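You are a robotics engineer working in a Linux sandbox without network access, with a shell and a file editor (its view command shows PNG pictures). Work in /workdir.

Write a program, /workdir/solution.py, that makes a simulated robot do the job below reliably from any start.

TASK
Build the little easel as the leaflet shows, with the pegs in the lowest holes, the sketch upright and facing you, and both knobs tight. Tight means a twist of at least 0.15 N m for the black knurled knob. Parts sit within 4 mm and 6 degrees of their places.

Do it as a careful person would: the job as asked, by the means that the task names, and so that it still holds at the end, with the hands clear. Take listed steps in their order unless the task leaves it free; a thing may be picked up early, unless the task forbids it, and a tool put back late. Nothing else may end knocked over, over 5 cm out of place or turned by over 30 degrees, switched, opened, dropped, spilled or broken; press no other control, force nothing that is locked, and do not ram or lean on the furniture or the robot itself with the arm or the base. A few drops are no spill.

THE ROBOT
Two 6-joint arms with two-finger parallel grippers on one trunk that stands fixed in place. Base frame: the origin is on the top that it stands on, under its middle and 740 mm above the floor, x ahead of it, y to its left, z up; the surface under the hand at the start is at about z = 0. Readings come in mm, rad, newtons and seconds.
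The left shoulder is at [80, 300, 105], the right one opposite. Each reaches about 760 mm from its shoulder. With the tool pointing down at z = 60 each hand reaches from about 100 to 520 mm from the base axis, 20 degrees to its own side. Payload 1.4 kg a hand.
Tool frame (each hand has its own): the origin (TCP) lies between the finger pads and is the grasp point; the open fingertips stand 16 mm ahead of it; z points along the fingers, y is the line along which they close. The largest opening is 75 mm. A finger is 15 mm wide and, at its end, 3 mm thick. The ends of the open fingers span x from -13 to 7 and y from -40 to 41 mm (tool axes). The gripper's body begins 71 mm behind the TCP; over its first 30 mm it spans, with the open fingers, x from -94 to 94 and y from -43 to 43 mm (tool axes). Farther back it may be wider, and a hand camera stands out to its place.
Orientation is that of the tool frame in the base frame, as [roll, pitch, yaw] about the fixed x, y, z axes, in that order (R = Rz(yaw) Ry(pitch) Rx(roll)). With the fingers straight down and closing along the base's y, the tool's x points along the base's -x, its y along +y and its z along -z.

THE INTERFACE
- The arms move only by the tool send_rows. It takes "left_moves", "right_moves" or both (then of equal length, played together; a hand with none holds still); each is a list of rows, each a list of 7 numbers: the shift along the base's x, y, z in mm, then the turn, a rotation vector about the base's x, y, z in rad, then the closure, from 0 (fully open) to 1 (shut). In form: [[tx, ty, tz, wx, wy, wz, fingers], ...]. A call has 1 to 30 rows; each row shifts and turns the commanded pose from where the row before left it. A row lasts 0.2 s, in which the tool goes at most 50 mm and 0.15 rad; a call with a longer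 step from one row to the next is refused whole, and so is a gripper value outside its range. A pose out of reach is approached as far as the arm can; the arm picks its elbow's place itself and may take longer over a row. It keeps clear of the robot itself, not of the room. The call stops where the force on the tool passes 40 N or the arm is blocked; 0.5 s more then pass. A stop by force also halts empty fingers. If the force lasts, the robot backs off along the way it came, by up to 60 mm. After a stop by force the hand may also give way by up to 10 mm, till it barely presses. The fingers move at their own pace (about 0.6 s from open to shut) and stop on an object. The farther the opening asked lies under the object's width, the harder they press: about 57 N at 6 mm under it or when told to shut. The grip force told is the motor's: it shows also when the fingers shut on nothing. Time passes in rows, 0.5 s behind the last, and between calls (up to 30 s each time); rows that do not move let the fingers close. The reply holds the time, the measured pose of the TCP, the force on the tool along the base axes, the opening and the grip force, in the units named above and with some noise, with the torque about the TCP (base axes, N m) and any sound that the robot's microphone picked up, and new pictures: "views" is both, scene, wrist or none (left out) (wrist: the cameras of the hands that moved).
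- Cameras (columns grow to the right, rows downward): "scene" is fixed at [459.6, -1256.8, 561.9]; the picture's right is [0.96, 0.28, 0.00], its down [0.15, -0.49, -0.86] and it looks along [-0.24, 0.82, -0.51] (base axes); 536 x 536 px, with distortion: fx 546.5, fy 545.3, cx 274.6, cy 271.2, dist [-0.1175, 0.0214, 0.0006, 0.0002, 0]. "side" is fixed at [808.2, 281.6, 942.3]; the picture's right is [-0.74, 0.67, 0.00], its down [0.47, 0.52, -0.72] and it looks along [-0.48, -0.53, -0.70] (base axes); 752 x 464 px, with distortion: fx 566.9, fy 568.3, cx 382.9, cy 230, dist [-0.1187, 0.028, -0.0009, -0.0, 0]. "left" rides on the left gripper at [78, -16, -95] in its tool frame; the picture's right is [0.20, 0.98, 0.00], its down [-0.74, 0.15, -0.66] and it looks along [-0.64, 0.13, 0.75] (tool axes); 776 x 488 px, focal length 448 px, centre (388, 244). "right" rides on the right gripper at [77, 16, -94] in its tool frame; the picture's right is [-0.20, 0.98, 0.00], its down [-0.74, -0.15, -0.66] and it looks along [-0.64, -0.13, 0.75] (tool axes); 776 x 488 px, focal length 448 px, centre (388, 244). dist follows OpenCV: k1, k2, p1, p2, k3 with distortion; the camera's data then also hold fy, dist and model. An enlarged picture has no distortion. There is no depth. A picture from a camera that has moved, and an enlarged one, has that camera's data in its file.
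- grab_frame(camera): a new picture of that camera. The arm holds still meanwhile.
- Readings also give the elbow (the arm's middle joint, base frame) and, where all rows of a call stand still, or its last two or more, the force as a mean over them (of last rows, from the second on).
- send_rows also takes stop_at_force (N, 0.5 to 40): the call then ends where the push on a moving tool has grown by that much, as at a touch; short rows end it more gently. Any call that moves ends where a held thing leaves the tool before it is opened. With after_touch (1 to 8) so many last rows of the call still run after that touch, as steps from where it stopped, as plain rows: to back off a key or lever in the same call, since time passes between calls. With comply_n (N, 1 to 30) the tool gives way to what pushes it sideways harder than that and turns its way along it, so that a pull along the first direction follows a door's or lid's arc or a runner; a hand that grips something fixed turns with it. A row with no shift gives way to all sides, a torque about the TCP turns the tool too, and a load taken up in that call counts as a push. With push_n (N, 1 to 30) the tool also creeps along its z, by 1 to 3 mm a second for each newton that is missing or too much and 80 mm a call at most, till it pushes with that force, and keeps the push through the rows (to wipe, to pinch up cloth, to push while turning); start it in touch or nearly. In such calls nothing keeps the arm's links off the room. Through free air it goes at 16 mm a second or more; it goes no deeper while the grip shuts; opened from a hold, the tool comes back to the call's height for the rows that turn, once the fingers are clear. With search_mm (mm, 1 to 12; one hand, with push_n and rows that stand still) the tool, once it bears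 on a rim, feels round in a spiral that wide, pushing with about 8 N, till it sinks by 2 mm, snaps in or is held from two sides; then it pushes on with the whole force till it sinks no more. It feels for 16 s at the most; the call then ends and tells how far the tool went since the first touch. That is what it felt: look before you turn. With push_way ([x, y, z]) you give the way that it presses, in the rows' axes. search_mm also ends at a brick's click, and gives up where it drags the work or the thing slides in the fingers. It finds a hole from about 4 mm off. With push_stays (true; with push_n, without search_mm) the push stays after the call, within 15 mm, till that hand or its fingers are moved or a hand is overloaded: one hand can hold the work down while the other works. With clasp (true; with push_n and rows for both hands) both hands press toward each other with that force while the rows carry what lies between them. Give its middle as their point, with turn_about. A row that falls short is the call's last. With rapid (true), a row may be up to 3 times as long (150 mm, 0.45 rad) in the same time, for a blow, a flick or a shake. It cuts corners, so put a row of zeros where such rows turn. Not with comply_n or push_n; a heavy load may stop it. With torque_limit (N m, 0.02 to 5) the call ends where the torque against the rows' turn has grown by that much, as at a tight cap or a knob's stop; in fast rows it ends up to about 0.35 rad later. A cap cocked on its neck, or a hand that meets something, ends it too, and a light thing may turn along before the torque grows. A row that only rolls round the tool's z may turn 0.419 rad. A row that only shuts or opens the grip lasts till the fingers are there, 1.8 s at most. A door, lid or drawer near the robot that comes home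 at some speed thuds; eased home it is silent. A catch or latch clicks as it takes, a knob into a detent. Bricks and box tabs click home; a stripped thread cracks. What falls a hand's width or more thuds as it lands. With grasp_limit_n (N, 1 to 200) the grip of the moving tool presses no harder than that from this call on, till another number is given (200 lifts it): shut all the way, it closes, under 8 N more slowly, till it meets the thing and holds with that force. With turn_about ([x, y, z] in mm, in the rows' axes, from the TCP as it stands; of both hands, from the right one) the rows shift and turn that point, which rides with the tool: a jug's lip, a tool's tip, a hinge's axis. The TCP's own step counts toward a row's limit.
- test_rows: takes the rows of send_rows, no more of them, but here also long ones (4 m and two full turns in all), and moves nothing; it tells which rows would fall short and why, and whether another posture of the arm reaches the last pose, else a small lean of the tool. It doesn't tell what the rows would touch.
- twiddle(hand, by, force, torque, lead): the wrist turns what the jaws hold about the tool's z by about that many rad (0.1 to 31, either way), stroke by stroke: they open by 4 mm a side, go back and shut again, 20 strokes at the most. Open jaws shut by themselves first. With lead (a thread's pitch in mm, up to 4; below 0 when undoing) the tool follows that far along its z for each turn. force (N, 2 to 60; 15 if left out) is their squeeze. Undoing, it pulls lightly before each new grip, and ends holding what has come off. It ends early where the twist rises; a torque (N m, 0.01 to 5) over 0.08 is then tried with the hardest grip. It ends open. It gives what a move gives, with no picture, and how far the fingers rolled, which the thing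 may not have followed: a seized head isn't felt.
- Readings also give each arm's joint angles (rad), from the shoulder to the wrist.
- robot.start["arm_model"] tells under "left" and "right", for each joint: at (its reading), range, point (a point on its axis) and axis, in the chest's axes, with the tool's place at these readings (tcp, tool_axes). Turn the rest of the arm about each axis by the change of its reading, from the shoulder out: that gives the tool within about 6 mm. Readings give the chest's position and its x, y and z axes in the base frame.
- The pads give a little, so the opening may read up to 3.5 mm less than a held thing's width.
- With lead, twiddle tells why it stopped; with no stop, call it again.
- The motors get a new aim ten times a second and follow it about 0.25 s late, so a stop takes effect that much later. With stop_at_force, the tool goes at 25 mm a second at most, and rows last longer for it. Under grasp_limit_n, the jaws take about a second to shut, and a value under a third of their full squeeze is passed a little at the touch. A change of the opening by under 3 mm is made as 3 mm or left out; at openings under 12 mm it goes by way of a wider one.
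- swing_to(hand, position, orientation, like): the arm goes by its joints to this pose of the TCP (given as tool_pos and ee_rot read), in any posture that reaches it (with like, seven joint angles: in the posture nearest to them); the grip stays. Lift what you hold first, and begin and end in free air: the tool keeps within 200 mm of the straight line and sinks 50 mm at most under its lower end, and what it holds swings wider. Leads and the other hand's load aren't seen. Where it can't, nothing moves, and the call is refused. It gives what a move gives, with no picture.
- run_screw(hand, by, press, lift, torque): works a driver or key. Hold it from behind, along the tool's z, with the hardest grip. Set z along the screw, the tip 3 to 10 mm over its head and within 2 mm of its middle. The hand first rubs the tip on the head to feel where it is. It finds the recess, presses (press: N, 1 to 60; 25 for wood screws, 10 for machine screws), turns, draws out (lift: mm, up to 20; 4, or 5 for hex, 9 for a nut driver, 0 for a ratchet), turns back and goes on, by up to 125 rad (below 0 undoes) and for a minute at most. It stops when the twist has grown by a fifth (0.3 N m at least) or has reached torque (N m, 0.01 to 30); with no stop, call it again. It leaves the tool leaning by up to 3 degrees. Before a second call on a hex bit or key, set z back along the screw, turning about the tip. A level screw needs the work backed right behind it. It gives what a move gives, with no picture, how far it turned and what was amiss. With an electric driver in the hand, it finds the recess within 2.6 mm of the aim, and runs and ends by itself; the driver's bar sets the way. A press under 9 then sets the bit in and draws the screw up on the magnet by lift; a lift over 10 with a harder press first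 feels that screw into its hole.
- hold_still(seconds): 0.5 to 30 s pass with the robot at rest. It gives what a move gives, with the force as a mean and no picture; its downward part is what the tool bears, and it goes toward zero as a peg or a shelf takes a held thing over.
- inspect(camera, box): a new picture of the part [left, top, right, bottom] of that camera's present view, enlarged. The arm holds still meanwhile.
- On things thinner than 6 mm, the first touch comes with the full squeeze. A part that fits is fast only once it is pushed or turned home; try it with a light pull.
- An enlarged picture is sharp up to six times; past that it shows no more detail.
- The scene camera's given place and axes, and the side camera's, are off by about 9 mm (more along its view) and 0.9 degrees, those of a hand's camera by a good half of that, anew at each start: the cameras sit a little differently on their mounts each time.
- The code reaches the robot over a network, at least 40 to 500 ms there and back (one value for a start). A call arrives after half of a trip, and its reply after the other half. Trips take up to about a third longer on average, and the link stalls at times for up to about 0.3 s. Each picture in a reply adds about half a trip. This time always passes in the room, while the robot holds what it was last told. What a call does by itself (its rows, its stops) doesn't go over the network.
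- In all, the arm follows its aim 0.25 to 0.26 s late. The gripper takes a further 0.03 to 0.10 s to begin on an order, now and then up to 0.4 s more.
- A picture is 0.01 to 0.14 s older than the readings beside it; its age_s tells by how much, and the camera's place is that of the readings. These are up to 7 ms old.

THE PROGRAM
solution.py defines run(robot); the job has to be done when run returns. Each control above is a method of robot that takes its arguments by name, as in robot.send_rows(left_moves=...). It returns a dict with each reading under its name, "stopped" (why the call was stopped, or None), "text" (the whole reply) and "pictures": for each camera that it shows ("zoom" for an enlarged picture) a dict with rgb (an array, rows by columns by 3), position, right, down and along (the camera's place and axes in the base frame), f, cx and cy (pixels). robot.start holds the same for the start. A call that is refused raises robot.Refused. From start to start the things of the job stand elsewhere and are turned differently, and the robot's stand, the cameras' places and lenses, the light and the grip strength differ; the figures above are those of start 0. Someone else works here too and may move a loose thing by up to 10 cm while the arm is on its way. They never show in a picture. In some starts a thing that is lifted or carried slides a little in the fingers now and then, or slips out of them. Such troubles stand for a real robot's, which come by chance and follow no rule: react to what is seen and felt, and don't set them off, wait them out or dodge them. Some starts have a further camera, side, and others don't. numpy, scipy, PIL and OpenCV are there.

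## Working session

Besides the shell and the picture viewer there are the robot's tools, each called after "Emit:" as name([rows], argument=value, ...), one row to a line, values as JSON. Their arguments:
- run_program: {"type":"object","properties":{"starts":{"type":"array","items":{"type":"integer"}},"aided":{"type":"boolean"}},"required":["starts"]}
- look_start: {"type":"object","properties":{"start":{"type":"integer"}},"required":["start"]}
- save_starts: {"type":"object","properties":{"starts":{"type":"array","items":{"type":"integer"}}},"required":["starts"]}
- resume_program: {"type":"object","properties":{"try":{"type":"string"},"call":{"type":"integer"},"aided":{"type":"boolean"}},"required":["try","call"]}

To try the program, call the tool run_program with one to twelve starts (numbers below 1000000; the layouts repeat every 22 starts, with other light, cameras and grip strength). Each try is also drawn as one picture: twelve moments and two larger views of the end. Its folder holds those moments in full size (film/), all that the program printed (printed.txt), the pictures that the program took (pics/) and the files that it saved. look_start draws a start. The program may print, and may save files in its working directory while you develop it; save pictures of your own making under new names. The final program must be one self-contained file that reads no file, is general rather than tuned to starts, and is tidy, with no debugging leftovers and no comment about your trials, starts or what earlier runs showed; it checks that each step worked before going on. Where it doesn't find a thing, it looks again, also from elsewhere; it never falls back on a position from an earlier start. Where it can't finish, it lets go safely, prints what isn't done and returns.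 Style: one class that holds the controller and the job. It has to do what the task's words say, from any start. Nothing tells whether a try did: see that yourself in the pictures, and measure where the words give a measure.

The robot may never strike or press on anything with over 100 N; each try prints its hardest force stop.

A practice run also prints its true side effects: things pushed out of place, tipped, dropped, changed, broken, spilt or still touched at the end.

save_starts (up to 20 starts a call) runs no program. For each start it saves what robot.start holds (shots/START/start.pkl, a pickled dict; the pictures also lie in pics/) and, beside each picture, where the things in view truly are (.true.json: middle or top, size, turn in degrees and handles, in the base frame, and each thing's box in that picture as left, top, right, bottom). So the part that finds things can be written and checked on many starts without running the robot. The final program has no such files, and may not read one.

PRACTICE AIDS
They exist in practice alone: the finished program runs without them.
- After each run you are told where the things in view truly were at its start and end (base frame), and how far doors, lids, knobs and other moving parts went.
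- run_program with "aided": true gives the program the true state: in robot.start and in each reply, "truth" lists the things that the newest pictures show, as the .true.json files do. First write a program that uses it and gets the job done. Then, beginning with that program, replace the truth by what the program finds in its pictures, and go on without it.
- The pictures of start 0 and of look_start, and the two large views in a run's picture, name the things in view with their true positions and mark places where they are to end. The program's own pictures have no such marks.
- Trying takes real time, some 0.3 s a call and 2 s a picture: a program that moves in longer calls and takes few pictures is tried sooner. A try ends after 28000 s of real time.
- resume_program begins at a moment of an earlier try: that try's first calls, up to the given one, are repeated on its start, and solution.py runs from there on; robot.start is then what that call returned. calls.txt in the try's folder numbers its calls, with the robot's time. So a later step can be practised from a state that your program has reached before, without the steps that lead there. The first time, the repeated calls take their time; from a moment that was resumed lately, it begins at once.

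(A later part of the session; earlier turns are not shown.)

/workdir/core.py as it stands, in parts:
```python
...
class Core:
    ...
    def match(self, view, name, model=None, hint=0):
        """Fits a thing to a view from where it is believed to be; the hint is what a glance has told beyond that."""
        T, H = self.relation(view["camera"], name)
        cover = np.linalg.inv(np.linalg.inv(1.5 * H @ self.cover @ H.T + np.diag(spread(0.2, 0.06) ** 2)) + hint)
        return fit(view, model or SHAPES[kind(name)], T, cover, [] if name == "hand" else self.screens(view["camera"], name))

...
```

```bash
cd /workdir; sed -n 260,500p job.py; cat devk.py drv_chain.py fake.py fk2.py ed.py
```

```text
            way = [(aside @ pose, depth, point) for pose, depth, point in ways[attempt % len(ways)]]
            self.hover(name, way[0][0])
            self.lead(name, way[1:], 2.5)
            self.look_at_seat(name, bool(lead.rise), 0.15)
            self.log("led in", name, self.off_seat(name))
            if self.off_seat(name)[2] < (lead.entry - lead.rise / 2 + way[-1][0][2, 3]) / 2:
                return self.push_home(name)
            self.relax()
            self.follow([self.holding(name, self.seat(name) @ shift(z=lead.entry + 5))], 6)
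        raise Setback(f"the {name} does not go in")

    def release(self, name):
        """Lets go of a part in its seat and sees whether it sits there."""
        self.let_go(name)
        self.believe(name, "plinth", inv(self.pose("plinth")) @ self.seat(name), spread([1, 1, 3], 1.5))
        self.go(self.pose("hand") @ shift(z=-40))
        self.look(self.company(name))
        self.look(self.company(name), "scene", self.outline(name))

    def poke(self, name, point, way, cone=55.0, end=None):
        """The tool's pose on a part for pushing a point of it along a way, and on to a pose, with the shut fingers."""
        T = self.pose(name)
        R = Rotation.random(12000, random_state=self.random).as_matrix()
        R = R[R[:, :, 2] @ way > np.cos(np.radians(cone))]
        tips = R @ corners(-7, 4.5, -3.3, 3.3, 16, 16).T
        ahead = way @ tips
        weight = np.exp(ahead - ahead.max(1, keepdims=True))
        touch = (tips * weight[:, None]).sum(2) / weight.sum(1, keepdims=True)
        G = np.tile(np.eye(4), (len(R), 1, 1))
        G[:, :3] = np.concatenate([R, (point - touch - np.outer(ahead.max(1) - touch @ way, way))[:, :, None]], axis=2)
        poses = np.stack([T @ frame(6 * way) @ G, T @ frame(-10 * way) @ G @ shift(z=-25)], axis=1)
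        cost = 2 * (1 - R[:, :, 2] @ way) + 0.15 * np.abs(joints(T @ G) - self.angles()).sum(1)
        if end is not None:
            poses = np.stack([poses[:, 1], T @ G], axis=1)
            cost = self.strain((end @ G)[:, None], cost=cost)
        best = np.argsort(self.strain(poses, cost=cost))[:150]
        cost = self.strain(poses[best], self.obstacles([name]), 0, cost[best])
        if end is not None:
            cost = self.strain((end @ G[best])[:, None], self.obstacles([name], self.carrying(end)), 0, cost)
        if not np.isfinite(cost.min()):
            raise Setback(f"the fingertips cannot get at the {name}")
        return G[best[cost.argmin()]]

    def approach(self, name, G, way):
        """Brings the shut fingertips to just short of their place on a part."""
        self.withdraw()
        self.spread_to(0)
        self.travel(self.pose(name) @ frame(-10 * way) @ G @ shift(z=-25))
        self.look(self.company(name))
        self.go(self.pose(name) @ frame(-6 * way) @ G, 10)
        self.settle(self.pose(name) @ frame(-6 * way) @ G, 2, 1, 16 * Z)

    def nudge(self, name, point, way, depth):
        """Pushes a point of a part that far along a way, both given in the part's axes."""
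        G = self.poke(name, point, way)
        self.approach(name, G, way)
        T = self.pose(name)
        self.follow([T @ G, pressing(T @ frame(depth * way) @ G, apply(T, point), T[:3, :3] @ way, 2)], 2.5)
        self.follow([T @ frame(-10 * way) @ G @ shift(z=-25)], 10)
        self.jolt()
        self.loosen(name)

    # ------------------------------------------------------------ the knobs
    # The wrist cannot point straight down this high, so it swings round the knob's axis instead of rolling.

    def sweep(self, name, G):
        """The widest swing round a knob that the tool can make in a grasp: how wide, and where it starts."""
        angles = np.arange(0, 360, 4)
        tools = np.array([[self.seat(name) @ turn(Z, angle) @ shift(z=up) @ G for up in (-THREAD, 5)] for angle in angles])
        free = np.isfinite(self.strain(tools, self.obstacles([name]), 40)) & (self.slack(joints(tools)).min(1) > 5)
        length, last = max((np.argmin(np.r_[np.roll(free[::-1], -i), False]), -i) for i in range(len(free)))
        if length < 6:
            raise Setback(f"the wrist cannot turn the {name}")
        return 4 * (length - 1), angles[last - 1]

    def swing(self, name, G, start, end, pace, **options):
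        """Swings the tool round a knob's axis, from one angle to another."""
        T = self.seat(name) @ shift(z=self.off_seat(name)[2])
        angles = np.linspace(start, end, int(abs(end - start) / pace) + 2)
        return self.follow([T @ turn(Z, angle) @ G for angle in angles], 21, **options)

    def dial(self, name, turns):
        """Spins a loose knob down with a fingertip that circles on its top."""
        G = self.poke(name, 16 * Z, -Z, 40)
        self.approach(name, G, -Z)
        T = self.pose(name)
        angles = np.r_[0, np.linspace(0, 2 * np.pi * turns, 9 * turns + 1), 2 * np.pi * turns]
        way = [T @ shift(10 * np.cos(a), -10 * np.sin(a), -a / (2 * np.pi)) @ G for a in angles]
        self.follow([shift(z=4) @ way[0]] + [pressing(tool, apply(tool, 16 * Z), -Z, 2.5) for tool in way]
                    + [shift(z=25) @ way[-1]], 12)
        self.jolt()
        self.local[name] = self.local[name] @ shift(z=-turns / 2)
        self.loosen(name, turns / 8)
        self.look(self.company(name))

    def tighten(self, name):
        """Turns a knob in strokes till it resists."""
        (span, start), G = max(((self.sweep(name, G), G) for G in TWISTS), key=lambda item: item[0])
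        self.reach(name, inv(self.pose(name)) @ self.seat(name) @ shift(z=self.off_seat(name)[2]) @ turn(Z, start) @ G, 30)
        for _ in range(8):
            self.shut(name, 30)
            reply = self.swing(name, G, start, start - span, 5, torque_limit=0.25)
            self.log("stroke", reply["stopped"], reply["right_ft_torque"], reply["text"][-300:])
            self.relax()
            self.grip(42)
            self.jolt()
            self.loosen(name, 0.1)
            self.look(self.company(name))
            self.check([name, "plinth"])
            if reply["stopped"]:
                return True
            self.swing(name, G, start - span, start, 8)
        return False

    # ------------------------------------------------------------ turning the easel

    def carrying(self, T):
        """Where the easel's parts are if its plinth has this pose."""
        return {name: T @ self.relation("plinth", name)[0] for name in self.load("plinth")}

    def work_pose(self, names, front):
        """Where the plinth is to stand for these parts, with its front at about this angle to the arm."""
        now = self.pose("plinth")
        goals = []
        for reach in range(280, 391, 15):
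            for pan in range(-32, 60, 4):
                x, y = (flat(*STAND[:2], pan) @ shift(reach))[:2, 3]
                goals += [(abs(reach - 340) / 50 + abs(more) / 8 + np.hypot(x - now[0, 3], y - now[1, 3]) / 100,
                           x, y, pan + front + more) for more in (-6, 0, 6)]
        goals = np.array(goals)
        poses = np.array([flat(*goal[1:]) for goal in goals])
        cost = goals[:, 0] + 50 / self.floor_room("plinth", poses).clip(0.1)
        best = np.inf, None
        for i in np.argsort(cost)[:40]:
            if cost[i] < best[0] - 2.2 * len(names):
                grasps = [(name, *self.options(name)) for name in names]
                strain = sum(self.seat_strain(name, G, c, poses[i]).min() for name, c, G in grasps)
                best = min(best, (cost[i] + strain, goals[i, 1:]), key=lambda item: item[0])
        if best[1] is None:
            raise Setback("there is no room to turn the easel")
        return best[1]

    def way_to(self, goal):
        """Poses that take the plinth to a place and heading, clear of other things."""
        now = self.pose("plinth")
        start = np.array([*now[:2, 3], goal[2] + wrap(heading(now) - goal[2] - 60) + 60])
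        share, ways = np.linspace(0, 1, 21)[:, None], []
        for attempt in range(40):
            aside = self.random.normal(size=3) * [35, 35, 20] * (attempt > 0)
            way = np.array([flat(*pose) for pose in start + share * (goal - start) + 2 * share * (1 - share) * aside])
            least = (self.floor_room("plinth", way) + 30 * (1 - share[:, 0]) ** 8).min()
            ways.append((0.3 * max(18 - least, 0) + np.abs(aside).sum() / 150, way))
        return min(ways, key=lambda item: item[0])[1]

    def slide(self, goal):
        """Slides the easel, in as many holds as it takes, to a place and heading."""
        for _ in range(5):
            mm, degrees = gap(self.pose("plinth"), flat(*goal))
            if mm < 18 and degrees < 5:
                return
            way = self.way_to(goal)
            names = [name for name in ORDER[1:3] if self.mounted(name)] or ["plinth"]
            best = np.inf, None
            for name in names:
                width, spare, grasps = HANDLES[kind(name)]
                cost, G = map(np.array, zip(*grasps))
                on_plinth = self.relation("plinth", name)[0] @ G
                for index in range(0, len(way), 4):
                    placed = self.carrying(way[index])
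                    tool = way[index] @ on_plinth
                    here = self.strain(np.stack([tool, tool @ shift(z=-40)], axis=1), self.obstacles([name], placed), width + spare)
                    worst = here if index == 0 else np.maximum(worst, here)
                    total = cost + worst + len(way) - index
                    if index:
                        best = min(best, (total.min(), (name, G[total.argmin()], index)), key=lambda item: item[0])
            if best[1] is None:
                raise Setback("the easel cannot be held to turn it")
            name, G, index = best[1]
            self.log("slide", name, index, goal, G[:3, 3])
            self.reach(name, G, width, spare)
            self.shut(name, width)
            self.attach("plinth", "hand")
            self.follow([self.holding("plinth", T) for T in way[1:index + 1]], 10)
            lag = inv(self.pose("plinth")) @ way[index]
            self.follow([self.holding("plinth", way[index] @ between(np.eye(4), lag, 0.8))], 8)
            T = self.pose("plinth")
            self.relax()
            self.grip(width + spare)
            self.believe("plinth", None, flat(*T[:2, 3], heading(T)), spread([5, 5, 0.3], [0.1, 0.1, 3]))
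            self.go(self.pose("hand") @ shift(z=-45))
            self.look(["plinth"] + self.company("plinth")[:-1])
        raise Setback("the easel does not come round")

    def askew(self, T):
        """By how many degrees, clockwise, a plinth at this pose has to turn to face the robot."""
        return wrap(heading(T) - np.degrees(np.arctan2(-T[1, 3], -T[0, 3])) - 140) + 140

    def face_robot(self):
        """Swivels the easel by pushes on its plinth's corners till it faces the robot."""
        for _ in range(10):
            T = self.pose("plinth")
            if self.askew(T) < 10:
                return
            options = []
            for (point, way, pivot), angle in product(SHOVES, range(10, 61, 10)):
                poses = np.array([T @ about(pivot, turn(Z, -part)) for part in np.linspace(0, angle, angle // 5 + 1)])
                room = self.floor_room("plinth", poses)
                cost = (abs(self.askew(poses[-1])) + 3 * np.clip(35 - room[2:], 0, None).max()
                        + abs(np.linalg.norm(poses[-1, :3, 3] - STAND) - 340) / 4)
                if room.min() > min(room[0] - 4, 12):
                    options.append((cost, np.array(point), way, poses))
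            for _, point, way, poses in sorted(options, key=lambda option: option[0]):
                try:
                    G = self.poke("plinth", point, way, 70, poses[-1])
                    break
                except Setback:
                    continue
            else:
                break
            self.log("shove", point, len(poses), self.askew(T))
            self.approach("plinth", G, way)
            poses = self.pose("plinth") @ inv(T) @ poses
            self.follow([pose @ frame(3 * way) @ G for pose in poses] + [poses[-1] @ frame(-12 * way) @ G @ shift(z=-40)], 11)
            self.believe("plinth", None, poses[-1], spread([8, 8, 0.3], [0.1, 0.1, 4]))
            self.look(self.load("plinth"), "scene", self.outline("plinth"))
            self.look(self.load("plinth"))
            self.check(["plinth"])
        raise Setback("the easel does not come round to face the robot")

    def step(self, name):
        stage = {"upright 1": (ORDER[1:5], -66), "peg 1": (ORDER[5:], -108)}.get(name)
        if stage:
            self.slide(self.work_pose(*stage))
        self.fetch(name)
        self.insert(name)
        self.release(name)
import sys,os,pickle,signal,time,copy
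from core import *
from show import draw
np.set_printoptions(precision=2,suppress=True,linewidth=200)
def watchdog(sec):
    def h(*a): print('WATCHDOG'); raise SystemExit('watchdog')
    signal.signal(signal.SIGALRM,h); signal.alarm(sec)
class Proxy:
    """Counts and logs calls, keeps the newest truth."""
    def __init__(s,robot,n=0):
        s._r=robot; s.start=robot.start; s.Refused=robot.Refused; s.n=n; s.truth={}; s.t0=time.time(); s.time=robot.start.get('time_s',0)
        s.f=open('log.txt','w'); s.raw=open('raw.pkl','wb'); s.spent={}; s.take(robot.start)
    def take(s,r):
        if r.get('truth'): s.last_truth=r['truth']
    def log(s,*a): print(*a,file=s.f,flush=True)
    def __getattr__(s,name):
        fn=getattr(s._r,name)
        def call(**kw):
            t0=time.time(); r=fn(**kw); s.n+=1; s.take(r); s.time=r.get('time_s',s.time); s.last=r; s.spent[name]=s.spent.get(name,0)+time.time()-t0
            pickle.dump((s.n,name,kw,{k:v for k,v in r.items() if k not in('pictures','truth','text')}),s.raw); s.raw.flush()
            if name=='send_rows':
                for h in ['right']:
                    if h+'_moves' in kw:
                        m=np.array(kw[h+'_moves']); o={k:(np.round(v,2).tolist() if not isinstance(v,(str,bool)) else v) for k,v in kw.items() if 'moves' not in k}
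                        s.log(f'#{s.n} t{s.time:.0f} {h[0]} {len(m)}r',m[:,:3].sum(0).round(1),np.degrees(m[:,3:6].sum(0)).round(1),'c%.2f'%m[-1,6],o or '','->',np.array(r[h+'_tool_pos']),'F',np.array(r[h+'_force']),'T',np.array(r[h+'_ft_torque']),'w',r[h+'_gripper_width'],'g',r[h+'_grasp_force'],r['stopped'] or '')
                extra=[l for l in r['text'].split('\n') if not l.startswith(('left_','right_','time_s','chest','left joints','right joints')) and l.strip()]
                if extra: s.log('   TEXT',' | '.join(extra)[:400])
            else: s.log(f'#{s.n}',name,kw)
            return r
        return call
TRUE={'easel plinth':'plinth','easel upright':'upright','easel brace':'brace','ledge peg':'peg','dust trough':'trough','easel ledge':'ledge','cornfield sketch':'sketch','dark clamp bar':'clamp','easel top rail':'rail','black knurled knob':'knob'}
def centre(k):
    w=WIRES[k]; c=(w.min(0)+w.max(0))/2
    if k=='plinth': c[2]=14
    return c
def true_poses(things):
    out={};cnt={}
    for t in things:
        k=TRUE.get(t['name'])
        if k in(None,'brace','peg'): continue
        c=t['centre']; T=flat(c[0],c[1],t['yaw']-90)
        if k=='upright': T=T@LYING
        else: T=T@shift(-centre(k)[0])
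        if k=='sketch': k='holder'
        if k in('upright','knob'): cnt[k]=cnt.get(k,0)+1; k=f'{k} {cnt[k]}'
        out[k]=T
    return out
class DevMix:
    def trace(s,view,name,found):
        T=s.relation(view['camera'],name)[0]; k=kind(name)
        d=untwist(inv(T@frame(centre(k)))@found['pose']@frame(centre(k)))
        s.robot.log(f"   see {view['camera']} {name}: share {found['share']:.2f} n {found['pieces']} odds {found.get('odds',0):.1f} d",d[:3].round(1),np.degrees(d[3:]).round(1))
        os.makedirs('obs',exist_ok=True)
        if 'im' not in view: view['im']=view['rgb'].copy(); view['id']=f"{s.robot.n:04d}_{view['camera']}"; cv2.imwrite(f"obs/{view['id']}.png",view['rgb'][:,:,::-1])
        H=s.relation(view['camera'],name)[1]
        with open('obs/obs.pkl','ab') as f: pickle.dump(dict(id=view['id'],f=view['f'],centre=view['centre'],pose=view['pose'],name=name,guess=T,cover=H@s.cover@H.T,found=found,parent=s.parent[name],screens=[p.astype('f4') for p in s.screens(view['camera'],name)]),f)
        draw(view,[(SHAPES[k],found['pose'],s.screens(view['camera'],name))],view['im'],(255,0,0) if found['share']>.55 else (255,255,0))
        os.makedirs('ov',exist_ok=True); cv2.imwrite(f"ov/{s.robot.n:04d}_{view['camera']}.jpg",view['im'][:,:,::-1])
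    def log(s,*a): s.robot.log(*a)
    def say(s,*a): print(*a); s.robot.log('==',*a)
    def from_truth(s):
        for k,T in true_poses(s.robot.last_truth).items(): s.believe(k,None,T,spread([3,3,.3],[.1,.1,2]))
        for k,T in STOWED.items(): s.believe(k,'holder',T,spread([.5,.5,.2],1.))
    def check(s,names=None):
        """true places in the true plinth's frame, and the estimates' errors there"""
        out=[]; P=s.pose('plinth'); pl=[t for t in s.robot.last_truth if t['name']=='easel plinth']
        Q=true_poses(pl)['plinth'] if pl else P
        for n in names or s.known():
            k=kind(n); c=apply(s.pose(n),centre(k)); ts=[t for t in s.robot.last_truth if TRUE.get(t['name'])==k]
            if ts:
                t=min(ts,key=lambda t:np.linalg.norm(c-t['centre'])); loc=apply(inv(Q),t['centre'])
                out.append(f"{n} err{(c-t['centre']).round(1)}" if n=='plinth' else f"{n} TRUE{loc.round(1)} err{(apply(inv(P),c)-loc).round(1)} yaw{wrap(t['yaw']-90-heading(Q)):.0f} tilt{t['tilt']}")
        s.say('; '.join(out))
    def save(s,tag):
        d={k:v for k,v in s.__dict__.items() if k!='robot'}
        pickle.dump((s.robot.n,d),open(f'ck_{tag}.pkl','wb')); s.say(f'CK {tag} call {s.robot.n} t {s.robot.time:.0f} real {time.time()-s.robot.t0:.0f} '+' '.join(f'{k[:4]} {v:.0f}' for k,v in s.robot.spent.items()))
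    @classmethod
    def restore(cls,robot,path):
        n,d=pickle.load(open(path,'rb')); s=cls.__new__(cls); s.__dict__.update(d); s.robot=Proxy(robot,n); s.note(robot.start); return s

def observations(run):
    out=[];views={}
    with open(f'{run}/obs/obs.pkl','rb') as f:
        while f.peek(1): out.append(pickle.load(f)|{'run':run})
    return out
def view_of(o):
    C=o['pose']; return make_view(dict(rgb=cv2.imread(f"{o['run']}/obs/{o['id']}.png")[:,:,::-1],f=o['f'],cx=o['centre'][0]+.5,cy=o['centre'][1]+.5,position=C[:3,3],right=C[:3,0],down=C[:3,1],along=C[:3,2]))
import sys; sys.path.insert(0,'/workdir')
from devk import *
from job import *
class B(DevMix,Job): pass
RESUME='/workdir/runs/018_start0/ck_brace2.pkl'
def run(robot):
    watchdog(2400)
    if RESUME and robot.start.get('time_s',0)>1: b=B.restore(robot,RESUME)
    else:
        b=B(Proxy(robot)); b.from_truth()
        b.see_fingers(make_view(robot.start['pictures']['right'])|{'camera':'right'})
        for c in b.fixed: b.look(PARTS,c,np.r_[b.outline('plinth'),b.outline('holder')])
        for n,az in(('plinth',0),('plinth',120),('holder',-60),('clamp',90)):
            b.travel(b.viewpoint(b.outline(n),280,apply(turn(Z,az),[.6,0,1]),skip=[n]),35)
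            b.look([n]+[m for m in PARTS if m!=n])
        b.save('cal')
    for n in ORDER[:-2]:
        if b.mounted(n): continue
        b.log('STEP',n); b.step(n); b.log(n,b.off_seat(n)); b.check([n]); b.save(n.replace(' ',''))
"""Kinematics-only stand-in for the robot, to test planning code offline."""
from devk import *
class Fake:
    class Refused(Exception): pass
    def __init__(s,k):
        import json
        s.start=pickle.load(open(f'/workdir/shots/{k}/start.pkl','rb')); th={}
        for c in('scene','side','right','left'):
            f=f'/workdir/shots/{k}/pics/000_{c}.true.json'
            if os.path.exists(f):
                for t in json.load(open(f))['things']: th[t['name'],tuple(t['centre'])]=t
        s.start['truth']=list(th.values()); s.r={k:v for k,v in s.start.items() if k not in('pictures','truth')}; s.r['text']=''
        s.T={h:frame(s.r[h+'_tool_pos'],Rotation.from_euler('xyz',s.r[h+'_ee_rot']).as_matrix()) for h in ['right']}; s.rows=0; s.pics=0
    def send_rows(s,**kw):
        for h in ['right']:
            rows=kw.get(h+'_moves',[]); assert len(rows)<=30
            for r in rows:
                assert np.linalg.norm(r[:3])<=50 and np.linalg.norm(r[3:6])<=.15,r
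                s.T[h]=frame(s.T[h][:3,3]+r[:3],rot(r[3:6])@s.T[h][:3,:3]); s.r[h+'_gripper_width']=75*(1-r[6]); s.rows+=1
            s.r[h+'_tool_pos']=s.T[h][:3,3].round(1).tolist(); s.r[h+'_ee_rot']=Rotation.from_matrix(s.T[h][:3,:3]).as_euler('xyz').tolist()
        return dict(s.r)
    def grab_frame(s,camera,name=None):
        p=dict(s.start['pictures'][camera]); s.pics+=1
        if camera=='right':
            C=s.T[camera]@MOUNT; p.update(position=C[:3,3],right=C[:3,0],down=C[:3,1],along=C[:3,2],rgb=np.full_like(p['rgb'],100))
        return {'pictures':{name or camera:p},'stopped':None,'text':''}
    def inspect(s,camera,box): return s.grab_frame(camera,'zoom')
if __name__=='__main__':
    import solution
    os.makedirs('/tmp/fk',exist_ok=True); os.chdir('/tmp/fk')
    for k in sys.argv[1:]:
        f=Fake(int(k)); t=time.time(); solution.run(f); print('start',k,'rows',f.rows,'pics',f.pics,'cpu %.0f'%(time.time()-t))
"""Offline run with perfect seeing and gripping."""
from fake import *
import job,solution,traceback
job.Job.study=lambda s,view,names:{n:True for n in names}
def shut(s,name,w): s.grip(w)
job.Job.shut=shut
DevMix.check=lambda s,n=None:None
DevMix.save=lambda s,t:None
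os.makedirs('/tmp/fk',exist_ok=True); os.chdir('/tmp/fk')
for k in sys.argv[1:]:
    f=Fake(int(k)); t=time.time()
    try: solution.run(f); r='ok'
    except Setback as e: r=str(e)+' '+str([x.name for x in traceback.extract_tb(e.__traceback__)][2:])
    print('start',k,'rows',f.rows,'pics',f.pics,'cpu %.0f'%(time.time()-t),r,flush=True)
def sub(f,a,b):
    s=open(f).read(); assert s.count(a)==1,(f,s.count(a),a); open(f,'w').write(s.replace(a,b))
def swap(f,start,end,new):
    """replace from the line starting with `start` up to (not including) the one starting with `end`"""
    s=open(f).read(); assert s.count(start)==1,(f,start,s.count(start)); i=s.index(start); j=s.index(end,i+len(start)) if end else len(s)
    open(f,'w').write(s[:i]+new+s[j:])
```

View /workdir/start0/pics/000_side.png

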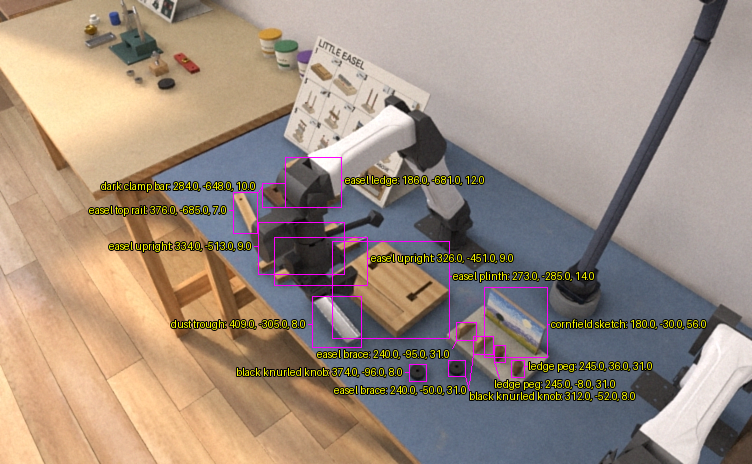

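```bash
cd /workdir; cat solution.py; cat t_det.py; ls runs | tail -30; cat old/drv_knob1.py
```

```text
import sys; sys.path.insert(0,'/workdir')
from devk import *
from job import *
class B(DevMix,Job): pass
def run(robot):
    watchdog(900)
    b=B(Proxy(robot)); out=[]
    b.walls=ROBOT+[corners(170,700,-800,200,0,70)]
    for pan in (35,-5,-45,-85):
        b.travel(chain(np.radians([pan,-10,83,80,-49,92]))[6])
        r=b.robot.grab_frame(camera='right'); out.append((r['pictures']['right'],r.get('truth')))
    pickle.dump(out,open('out.pkl','wb')); print('real',round(time.time()-b.robot.t0),time.strftime('%X',time.gmtime(b.robot.t0)),'robot',b.robot.time)
from fake import *
from job import *
import glob
class B(DevMix,Job):
    def trace(s,*a): pass
os.makedirs('/tmp/fk',exist_ok=True); os.chdir('/tmp/fk')
V=len(sys.argv)==2
for k in sys.argv[1:]:
    f=Fake(int(k)); b=B(Proxy(f)); t0=time.time()
    if V: b.log=print
    b.see_fingers(make_view(f.start['pictures']['right'])|{'camera':'right'})
    for i,(p,t) in enumerate(pickle.load(open(f'/workdir/runs/023_start{k}/out.pkl','rb'))):
        v=make_view(p)|{'camera':'right'}; before=b.reading; b.reading=v['pose']@inv(b.mount); b.shake(before)
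        b.study(v,b.known())
        for n in PARTS:
            if n not in b.local and n not in STOWED and n!='leaflet' and b.find(v,n) and n=='holder':
                for m,T in STOWED.items(): b.believe(m,'holder',T,spread([.5,.5,.2],1.))
    TP=true_poses(f.start['truth']); out=[]
    for n in PARTS:
        if n in STOWED or n=='leaflet': continue
        if n not in b.local: out.append(n+' MISSING'); continue
        T=b.pose(n); c=[P for m,P in TP.items() if kind(m)==kind(n)]; P=min(c,key=lambda P:gap(P,T)[0])
        a=min(gap(P@A,T)[1] for A in alike(n)); out.append(f'{n[:4]} {gap(P,T)[0]:.0f}/{a:.0f}')
    print(k,'%.0fs'%(time.time()-t0),*out,flush=True)
008_start9
009_start0
009_start3
010_start0
010_start3
011_start0
011_start5
012_start0
013_start0
014_start0
015_start0
016_start0
017_start0
018_start0
019_start0
020_start0
021_start0
022_start0
023_start1
023_start10
023_start12
023_start13
023_start16
023_start19
023_start2
023_start24
023_start39
023_start4
023_start6
023_start7
import sys; sys.path.insert(0,'/workdir')
from devk import *
from job import *
class B(DevMix,Job): pass
ALL=['plinth','upright 1','upright 2','ledge','sketch','clamp','rail']
def run(robot):
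    watchdog(1500)
    b=B.restore(robot,'/workdir/runs/020_start0/ck_rail.pkl')
    for p in('peg 1','peg 2'):
        b.nudge(p,55*Z,-Z,4); b.look(ALL+[p]); b.say(b.off_seat(p)); b.check([p,'sketch','clamp','ledge'])
    b.nudge('sketch',np.array([-3,0,70]),X,6)
    b.loosen('clamp',2); b.look(ALL); b.look(ALL,'scene',b.outline('sketch')); b.check(['sketch','clamp','ledge']); b.save('nudge')
    for name in('knob 2','knob 1'):
        b.fetch(name)
        span,start=b.sweep(name,inv(b.local[name])); b.say('sweep',span,start)
        b.attach(name,'hand',turn(Z,-start))
        b.insert(name); b.check([name])
        b.swing(name,inv(b.local[name]),0,-span,8)
        b.release(name); b.check([name]); b.save(name.replace(' ',''))
        for turns in (1,2,3) if name=='knob 2' else (7,):
            b.dial(name,turns); b.say(turns,b.off_seat(name)); b.check([name,'rail'])
        b.say(b.tighten(name)); b.save('t'+name.replace(' ',''))
    b.face_robot(); b.say(heading(b.pose('plinth'))); b.check()
    b.go(shift(z=30)@b.pose('hand'))
```

```bash
cd /workdir; df -h . | tail -1; du -sh runs; cat runs/01[6-9]_start0/log.txt runs/02[0-2]_start0/log.txt | grep '   see ' | python3 -c "
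import sys,re,collections,numpy as np
D=collections.defaultdict(list)
for l in sys.stdin:
    m=re.match(r'\s+see (\w+) (\w+).*share ([\d.]+) n (\d+) odds ([\d.]+)',l)
    if int(m[4])>=10: D[m[1]=='right',m[2]].append(float(m[3]))
for k,v in sorted(D.items()): print(k,len(v),np.percentile(v,[0,2,10,25,50]).round(2))
"; ls runs/022_start0 runs/022_start0/pics | head -30; grep -n -A3 stroke runs/022_start0/log.txt | cut -c1-250 | head -40
```

```text
/dev/vda        252G  2.8G   79G   4% /
824M	runs
(False, 'brace') 8 [0.63 0.66 0.78 0.91 0.97]
(False, 'clamp') 28 [0.55 0.55 0.56 0.74 0.94]
(False, 'holder') 2 [1. 1. 1. 1. 1.]
(False, 'knob') 32 [0.07 0.3  0.5  0.59 0.75]
(False, 'ledge') 31 [0.71 0.73 0.87 0.93 0.97]
(False, 'peg') 29 [0.46 0.62 0.8  0.94 0.96]
(False, 'plinth') 76 [0.   0.29 0.82 0.92 0.96]
(False, 'rail') 28 [0.91 0.92 0.94 0.96 0.97]
(False, 'sketch') 8 [0.96 0.96 0.97 0.98 0.98]
(False, 'trough') 5 [0.83 0.84 0.87 0.93 0.93]
(False, 'upright') 186 [0.08 0.37 0.78 0.86 0.94]
(True, 'brace') 23 [0.26 0.3  0.82 0.86 0.95]
(True, 'clamp') 63 [0.76 0.84 0.88 0.93 0.96]
(True, 'holder') 32 [0.98 0.98 0.98 1.   1.  ]
(True, 'knob') 64 [0.14 0.26 0.7  0.77 0.81]
(True, 'ledge') 56 [0.89 0.9  0.96 0.98 1.  ]
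(True, 'peg') 133 [0.23 0.44 0.88 0.91 0.94]
(True, 'plinth') 191 [0.08 0.35 0.89 0.94 0.98]
(True, 'rail') 57 [0.88 0.94 0.96 0.98 0.99]
(True, 'sketch') 18 [0.83 0.84 0.85 0.98 1.  ]
(True, 'trough') 8 [0.93 0.94 0.98 1.   1.  ]
(True, 'upright') 371 [0.   0.32 0.82 0.88 0.94]
runs/022_start0:
calls.txt
ck_knob1.pkl
ck_knob2.pkl
ck_nudge.pkl
ck_tknob2.pkl
film
film.png
log.txt
obs
ov
pics
printed.txt
raw.pkl
solution.py

runs/022_start0/pics:
571_zoom.json
571_zoom.png
573_right.json
573_right.png
577_right.json
577_right.png
579_right.json
579_right.png
584_right.json
584_right.png
587_right.json
587_right.png
593_right.json
285:stroke None [0.03, 0.2, 0.08] 
286-right_grasp_force: 56.7
287-right_joint angles: [0.379, 0.265, 0.0, 1.107, 1.304, 2.372, 0.941]
288-right_elbow: [143.0, -267.0, 360.1]
--
305:stroke None [0.05, 0.09, 0.07] h: 28.5
306-right_grasp_force: 57.0
307-right_joint angles: [0.377, 0.265, 0.0, 1.108, 1.312, 2.349, 0.944]
308-right_elbow: [143.2, -267.0, 360.1]
--
325:stroke None [0.05, 0.13, 0.08] h: 28.1
326-right_grasp_force: 57.0
327-right_joint angles: [0.372, 0.257, 0.0, 1.122, 1.299, 2.346, 0.942]
328-right_elbow: [141.0, -268.0, 360.2]
--
345:stroke None [0.15, 0.21, 0.08] h: 28.9
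346-right_grasp_force: 56.6
347-right_joint angles: [0.367, 0.253, 0.0, 1.124, 1.297, 2.334, 0.932]
348-right_elbow: [140.0, -268.8, 361.0]
--
365:stroke None [0.04, 0.15, 0.08] th: 28.1
366-right_grasp_force: 57.0
367-right_joint angles: [0.367, 0.257, 0.0, 1.119, 1.297, 2.34, 0.925]
368-right_elbow: [141.0, -269.1, 360.1]
--
385:stroke None [0.14, 0.13, 0.08] h: 28.5
386-right_grasp_force: 56.7
387-right_joint angles: [0.368, 0.253, 0.0, 1.127, 1.292, 2.337, 0.932]
388-right_elbow: [140.1, -269.1, 361.0]
--
405:stroke None [0.03, 0.23, 0.08] h: 28.5
406-right_grasp_force: 57.0
407-right_joint angles: [0.367, 0.257, 0.0, 1.124, 1.297, 2.346, 0.932]
408-right_elbow: [141.1, -269.0, 360.1]
--
425:stroke None [0.03, 0.15, 0.13] h: 27.8
426-right_grasp_force: 56.7
427-right_joint angles: [0.367, 0.258, 0.0, 1.122, 1.299, 2.346, 0.941]
428-right_elbow: [140.8, -269.1, 360.0]
```

```bash
cd /workdir; for r in 016 017 018 019 020 021 022; do grep -E '   see right|^STEP|^==' runs/${r}_start0/log.txt | awk -v r=$r '/see/{for(i=1;i<=NF;i++) if($i=="share"){s=$(i+1);n=$(i+3)}; if(s<0.7&&n>=10) print r,step,$0; next} {step=$2" "$3}' | cut -c1-130; done | head -50; cat runs/022_start0/printed.txt | cut -c1-220 | head -40; cat runs/022_start0/pics/571_zoom.json | tr -d ' \n'
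```

```text
018 brace 1    see right brace 1: share 0.35 n 43 odds 1.1 d [-0.   0.3  0.3] [0.  0.  0.1]
018 brace 2    see right brace 2: share 0.26 n 50 odds 0.5 d [0.1 0.  0.2] [ 0.   0.  -0.1]
018 peg 2    see right upright 2: share 0.32 n 95 odds 1.4 d [-0.2  0.4  0.1] [ 0. -0.  0.]
018 peg 2    see right upright 2: share 0.52 n 96 odds 2.1 d [-0.1  0.9 -0.5] [-0.2 -0.  -0. ]
018 peg 2    see right plinth: share 0.38 n 96 odds 1.7 d [-3.  -1.7  1.3] [-0.2  0.3  0.3]
018 peg 2    see right upright 2: share 0.25 n 63 odds 1.1 d [0.8 1.  0.7] [ 0.  -0.  -0.2]
018 peg 2    see right peg 2: share 0.31 n 26 odds 0.5 d [ 1.  -0.   0.4] [-0.2  0.6 -0.1]
018 ledge     see right upright 2: share 0.00 n 13 odds 0.0 d [-0. -0. -0.] [-0. -0.  0.]
018 ledge     see right upright 2: share 0.00 n 13 odds 0.0 d [-0. -0. -0.] [-0. -0.  0.]
018 ledge     see right upright 2: share 0.50 n 12 odds 1.5 d [ 1.6  0.8 -0.2] [ 0.   0.  -0.4]
018 ledge     see right upright 1: share 0.64 n 28 odds 2.2 d [-3.2  1.1  1. ] [0.2 0.3 0.3]
018 ledge     see right upright 2: share 0.25 n 12 odds 1.1 d [ 1.1  0.5 -0.2] [ 0.   0.1 -0.3]
018 ledge     see right upright 2: share 0.69 n 13 odds 0.6 d [ 0.6  0.3 -0.2] [ 0.  -0.1 -0.1]
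018 ledge     see right upright 2: share 0.50 n 12 odds 0.8 d [-0.7 -0.4  0.1] [-0.   0.   0.2]
019 peg 1    see right plinth: share 0.17 n 84 odds 1.4 d [ 3.   1.6 -0. ] [ 0.2 -0.2 -0.3]
019 peg 1    see right upright 1: share 0.26 n 84 odds 1.4 d [0.2 1.8 1.1] [ 0.7  0.1 -0. ]
019 peg 1    see right upright 2: share 0.40 n 50 odds 0.6 d [1.2 1.  0.2] [-0.1  0.  -0.3]
019 peg 1    see right peg 1: share 0.44 n 39 odds 0.2 d [-0.   0.1 -0. ] [-0.   0.1  0. ]
019 peg 1    see right plinth: share 0.08 n 61 odds 0.5 d [ 0.1 -0.3 -0.7] [-0.1 -0.  -0. ]
019 peg 1    see right upright 1: share 0.44 n 97 odds 3.3 d [1.4 2.9 0.9] [ 1.5 -0.4  0. ]
019 peg 1    see right upright 2: share 0.38 n 48 odds 2.2 d [3.8 2.7 0.5] [ 0.2 -0.1 -0.6]
019 peg 1    see right peg 1: share 0.44 n 34 odds 0.3 d [ 0.  -0.1 -0.1] [ 0.  0. -0.]
019 peg 1    see right plinth: share 0.08 n 64 odds 1.0 d [-0.8 -1.8 -0.1] [-0.2  0.1  0.1]
019 peg 1    see right upright 1: share 0.35 n 97 odds 1.1 d [0.7 1.7 0.3] [ 0.1 -0.  -0.4]
019 peg 1    see right upright 2: share 0.41 n 44 odds 1.9 d [3.6 2.5 0.5] [ 0.1 -0.1 -0.7]
019 peg 1    see right peg 1: share 0.47 n 34 odds 0.4 d [ 0.  0. -0.] [ 0.2 -0.  -0. ]
019 peg 1    see right plinth: share 0.23 n 70 odds 1.6 d [-4.   0.4  1.1] [0.1 0.2 0. ]
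019 peg 1    see right upright 1: share 0.55 n 88 odds 2.0 d [-0.  -3.   0.1] [ 1.4  1.3 -0.1]
019 peg 1    see right upright 2: share 0.33 n 45 odds 0.5 d [ 0.3 -1.  -0.3] [-0.1  0.1 -0.3]
019 peg 1    see right peg 1: share 0.60 n 25 odds 0.4 d [ 0.2  0.  -0.1] [ 0.1 -0.1 -0. ]
019 peg 1    see right peg 1: share 0.23 n 30 odds 1.2 d [-0.3 -0.4  4.2] [ 0.4 -0.4  0. ]
020 peg 2    see right plinth: share 0.61 n 66 odds 1.5 d [ 1.2 -0.1  0.5] [ 0.2 -0.   0. ]
020 peg 2    see right plinth: share 0.69 n 88 odds 1.2 d [-1.9 -0.1 -0.6] [ 0.2 -0.2  0.6]
020 sketch     see right upright 1: share 0.69 n 83 odds 0.9 d [-0.6  0.  -0. ] [-0.1  0.2 -0.1]
020 sketch     see right upright 2: share 0.12 n 16 odds 0.8 d [ 0.5  0.2 -0.2] [-0.   0.   0.1]
020 rail     see right upright 1: share 0.18 n 22 odds 0.3 d [-0.1  0.6  0.3] [ 0.1 -0.   0.1]
021 span 308    see right knob 2: share 0.68 n 31 odds 0.9 d [-0.4  1.5  1.7] [-0.3 -0.1  0. ]
022 sweep 88    see right knob 2: share 0.69 n 32 odds 0.7 d [-0.6  0.3  1. ] [-0.4 -0.5  0. ]
022 sweep 92    see right knob 1: share 0.68 n 31 odds 0.6 d [-0.8  0.4  1. ] [-0.1 -0.3  0. ]
022 knob 1    see right knob 1: share 0.43 n 37 odds 0.8 d [-1.1  0.8 -0.8] [-0.5 -0.4 -0.3]
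022 CK knob1    see right knob 1: share 0.25 n 36 odds 0.5 d [-0.3  0.4  1.6] [ 0.  -0.1 -0.1]
022 CK knob1    see right knob 1: share 0.29 n 38 odds 1.3 d [-2.6 -0.4 -1.9] [-0.2 -2.3 -0.2]
022 knob 1    see right knob 1: share 0.14 n 37 odds 0.6 d [-1.   0.   2.4] [ 0.1  0.1 -0.2]
[-1.68  0.17  4.1   0.14  1.55  0.24]
peg 1 TRUE[  9.7 -59.9  70. ] err[-0.4  0.3 -0.3] yaw3 tilt92; sketch TRUE[ 17.5   1.  137. ] err[-0.2 -1.3  0.3] yaw0 tilt3; clamp TRUE[  9.3   2.3 197. ] err[-1.2 -2.3  0.4] yaw0 tilt3; ledge TRUE[10.5  0.3 90. ] err[-
[ 0.43  1.06  2.09 -1.01  1.26 -0.59]
peg 2 TRUE[ 8.2 60.4 70. ] err[-0.5  1.1 -0.6] yaw12 tilt92; sketch TRUE[ 17.5  -0.  137. ] err[-0.4 -0.4  0.3] yaw1 tilt2; clamp TRUE[  9.4   1.3 197. ] err[-1.4 -1.4  1.7] yaw1 tilt2; ledge TRUE[ 9.5  0.3 90. ] err[-0.
sketch TRUE[ 21.5   0.3 137. ] err[-1.6 -0.5  0.3] yaw0 tilt1; clamp TRUE[ 10.4   1.3 189. ] err[-0.8 -0.4  0. ] yaw0 tilt2; ledge TRUE[10.5  0.3 90. ] err[-0.3 -0.1  0.6] yaw0 tilt2
CK nudge call 537 t 854 real 63 send 45 grab 9 insp 2
sweep 88 40
knob 2 TRUE[  3.3  59.9 243. ] err[-2.5  0.7  0.1] yaw100 tilt1
knob 2 TRUE[  2.3  59.9 243. ] err[-0.6  0.5  0.7] yaw13 tilt1
CK knob2 call 571 t 906 real 197 send 144 grab 21 insp 16
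1 [ 0.53 -0.73  1.19 -0.79  0.52  0.23]
knob 2 TRUE[  3.1  61.9 243. ] err[-1.4 -1.3  0.8] yaw13 tilt1; rail TRUE[  2.3   2.6 222. ] err[-1.8 -0.9  0.8] yaw-180 tilt1
2 [ 0.55 -1.17 -0.71 -0.11  0.96  0.18]
knob 2 TRUE[  3.5  57.  243. ] err[-1.7  3.1 -1.1] yaw13 tilt1; rail TRUE[  2.6  -1.3 222. ] err[-1.9  3.   0.1] yaw-180 tilt1
3 [ 0.84  0.02 -0.81 -1.1   1.51  0.28]
knob 2 TRUE[  3.2  60.9 243. ] err[-1.1 -0.3 -1.2] yaw11 tilt1; rail TRUE[  2.3   1.6 222. ] err[-1.2 -0.2 -0.8] yaw-179 tilt1
knob 2 TRUE[  2.3  59.9 242. ] err[-0.   0.7 -0.2] yaw-92 tilt1; plinth err[-2.3  2.9 -0.2]
knob 2 TRUE[  2.3  59.9 242. ] err[-0.1  0.5 -0.4] yaw165 tilt1; plinth err[-2.2  2.4 -0.2]
knob 2 TRUE[  3.3  59.9 242. ] err[-1.2  0.2 -0.6] yaw63 tilt1; plinth err[-2.2  2.  -0.2]
knob 2 TRUE[  3.2  60.9 242. ] err[-1.2 -0.7 -0.7] yaw-39 tilt1; plinth err[-1.3  1.4 -0.2]
knob 2 TRUE[  3.2  60.9 241. ] err[-1.4 -0.7  0.2] yaw-141 tilt1; plinth err[-1.6  1.2 -0.2]
knob 2 TRUE[  3.2  60.9 241. ] err[-1.5 -0.9 -0.2] yaw118 tilt1; plinth err[-1.2  0.9 -0.2]
knob 2 TRUE[  3.2  60.9 241. ] err[-1.6 -0.9 -0.3] yaw17 tilt1; plinth err[-1.1  0.4 -0.2]
knob 2 TRUE[  3.2  60.9 240. ] err[-1.7 -0.9  0.5] yaw-84 tilt1; plinth err[-1.   0.2 -0.2]
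False
CK tknob2 call 645 t 1063 real 556 send 465 grab 46 insp 16
sweep 92 48
knob 1 TRUE[  8.3 -66.1 242. ] err[-1.9  0.6  0.2] yaw139 tilt1
knob 1 TRUE[  3.3  59.9 240. ] err[  -0.7 -119.4    3.9] yaw-82 tilt1
CK knob1 call 724 t 1160 real 816 send 630 grab 79 insp 55
7 [ 0.14 -0.4  -3.51  0.1   0.02  0.42]
knob 1 TRUE[  3.3  59.9 240. ] err[  -0.7 -119.4    0.4] yaw-82 tilt1; rail TRUE[  4.4   0.8 222. ] err[-1.4 -0.1  0.2] yaw-180 tilt1
Traceback (most recent call last):
  File "solution.py", line 22, in run
    b.say(b.tighten(name)); b.save('t'+name.replace(' ',''))
          ~~~~~~~~~^^^^^^
{"position":[459.6,-1256.8,561.9],"right":[0.9592,0.2826,0.0],"down":[0.1452,-0.493,-0.8578],"along":[-0.2424,0.8229,-0.514],"f":2367.9,"cx":-261.9,"cy":771.8,"age_s":0.037}
```

```bash
cd /workdir; tail -n +41 runs/022_start0/printed.txt | cut -c1-250 | head -30; grep -n -A45 'sweep 92' runs/022_start0/log.txt | grep -v 'see .* \(plinth\|ledge\|sketch\|clamp\)' | cut -c1-200 | tail -5;  grep -B42 'CK knob1' runs/022_start0/log.txt | grep -v 'see .* \(plinth\|ledge\|sketch\|clamp\|upright\)' | cut -c1-220; ls runs/022_start0/ov | tail -12; cat ov.py
```

```text
  File "/workdir/job.py", line 358, in tighten
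    self.reach(name, inv(self.pose(name)) @ self.seat(name) @ shift(z=self.off_seat(name)[2]) @ turn(Z, start) @ G, 30)
    ~~~~~~~~~~^^^^^^^^^^^^^^^^^^^^^^^^^^^^^^^^^^^^^^^^^^^^^^^^^^^^^^^^^^^^^^^^^^^^^^^^^^^^^^^^^^^^^^^^^^^^^^^^^^^^^^^^^
  File "/workdir/job.py", line 116, in reach
    raise Setback(f"the {name} is not where it was")
core.Setback: the knob 1 is not where it was
500-   see scene rail: share 1.00 n 94 odds 1.0 d [-0.1 -0.   0. ] [-0.  -0.2  0. ]
501-   see scene knob 1: share 0.55 n 20 odds 0.5 d [ 0.1 -0.  -0.2] [ 0.1 -0.1  0. ]
502-#664 inspect {'camera': 'side', 'box': [303, 198, 455, 291]}
503-   see side upright 1: share 1.00 n 40 odds 1.0 d [-0.4 -0.4  0.2] [ 0.1 -0.1  0.1]
504-   see side upright 2: share 0.00 n 0 odds 0.0 d [-0. -0.  0.] [0. 0. 0.]
   see right knob 1: share 0.83 n 30 odds 0.8 d [-2.5  1.5 -0.6] [-0.   0.2 -0.2]
hover knob 1 [-1.62  0.24 -0.09]
#714 t1148 r 3r [-0.4 -1.2 -0. ] [-0.2 -0.1  0.3] c1.00  -> [ 339.4 -254.6  259.3] F [3.2 1.4 3.8] T [ 0.05 -0.01 -0.02] w 28.1 g 57.3 
#715 t1149 r 3r [-1.2 -0.6  0.7] [ 0.  -0.1  0.3] c1.00  -> [ 338.6 -255.4  259.9] F [ 3.4 -0.3  4. ] T [ 0.   -0.06 -0.05] w 28.1 g 56.9 
#716 grab_frame {'camera': 'right'}
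   see right rail: share 1.00 n 88 odds 0.5 d [ 0.1 -0.1  0.1] [ 0.   0.1 -0.1]
   see right knob 1: share 0.79 n 29 odds 0.4 d [ 0.3 -0.1  0. ] [-0.1  0.  -0. ]
hover knob 1 [ 0.9   0.34 -0.12]
#717 t1153 r 11r [ 0.5  1.8 -8.3] [-0.1  0.6  0.1] c1.00  -> [ 336.  -254.3  251.8] F [1.1 0.  0.4] T [-0.01  0.07 -0.06] w 28.1 g 57.1 
#718 grab_frame {'camera': 'right'}
   see right rail: share 0.99 n 83 odds 0.5 d [ 0.   0.2 -0.3] [ 0.2  0.3 -0.3]
   see right knob 1: share 0.80 n 30 odds 0.3 d [-0.1  0.2 -0.1] [-0.   0.1 -0.1]
led in knob 1 [ 3.71 -6.28 -1.75 -0.96 -0.14  0.17]
== knob 1 TRUE[  8.3 -66.1 242. ] err[-1.9  0.6  0.2] yaw139 tilt1
#719 t1157 r 15r [ 0.4 21.9  6.5] [  3.7  -4.3 -91.8] c1.00  -> [ 341.9 -228.8  259.1] F [-1.6 -3.7 -3.9] T [ 0.07 -0.03  0.1 ] w 28.1 g 57.3 
#720 t1158 r 1r [2.9 3.5 0.7] [ 1.3 -0.5  1.1] c1.00  -> [ 341.  -230.3  259.5] F [2.6 3.  4.1] T [-0.08  0.   -0.07] w 28.1 g 57.0 
#721 t1159 r 1r [0. 0. 0.] [0. 0. 0.] c0.47 {'grasp_limit_n': 200} -> [ 340.2 -229.6  258.5] F [1.9 1.3 1.8] T [-0.04  0.02 -0.02] w 40.0 g 0.0 
#722 t1160 r 5r [-20.8  12.2  31.6] [ 0.1 -0.1  0.2] c0.47  -> [ 324.6 -216.4  286.6] F [-2.5 -3.6 -5.3] T [ 0.09 -0.03  0.05] w 40.0 g 0.0 
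   TEXT right hand out of reach, approached as far as the arm can: row 3 (row 3: joint 4 at its end (1 is at the shoulder); short by 5.0 mm and 0.0 rad) | heard: thud
#723 grab_frame {'camera': 'right'}
   see right rail: share 0.96 n 56 odds 2.3 d [ 0.7 -0.7  0.2] [-0.3  0.1  0.8]
   see right knob 1: share 0.43 n 37 odds 0.8 d [-1.1  0.8 -0.8] [-0.5 -0.4 -0.3]
#724 inspect {'camera': 'scene', 'box': [318, 99, 407, 188]}
   see scene rail: share 1.00 n 94 odds 1.4 d [-0.2 -0.2 -0.4] [0.1 0.2 0.1]
   see scene knob 1: share 0.07 n 41 odds 0.6 d [-0.2 -0.   2. ] [-0.  -0.1 -0. ]
== knob 1 TRUE[  3.3  59.9 240. ] err[  -0.7 -119.4    3.9] yaw-82 tilt1
== CK knob1 call 724 t 1160 real 816 send 630 grab 79 insp 55
0704_right.jpg
0708_right.jpg
0709_scene.jpg
0710_side.jpg
0713_right.jpg
0716_right.jpg
0718_right.jpg
0723_right.jpg
0724_scene.jpg
0726_right.jpg
0731_right.jpg
0733_right.jpg
import sys,glob,cv2
from show import grid
run=sys.argv[1]; a,b=int(sys.argv[2]),int(sys.argv[3]); cols=int(sys.argv[4]) if len(sys.argv)>4 else 3
fs=[f for f in sorted(glob.glob(f'/workdir/runs/{run}/ov/*.jpg')) if a<=int(f.split('/')[-1][:4])<=b]
if len(sys.argv)>5: fs=[f for f in fs if any(k in f.split('/')[-1] for k in sys.argv[5].split(','))]
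grid([cv2.imread(f)[:,:,::-1] for f in fs],cols,scale=min(1,1560/776/cols),labels=[f.split('/')[-1][:-4] for f in fs]); print(len(fs))
```

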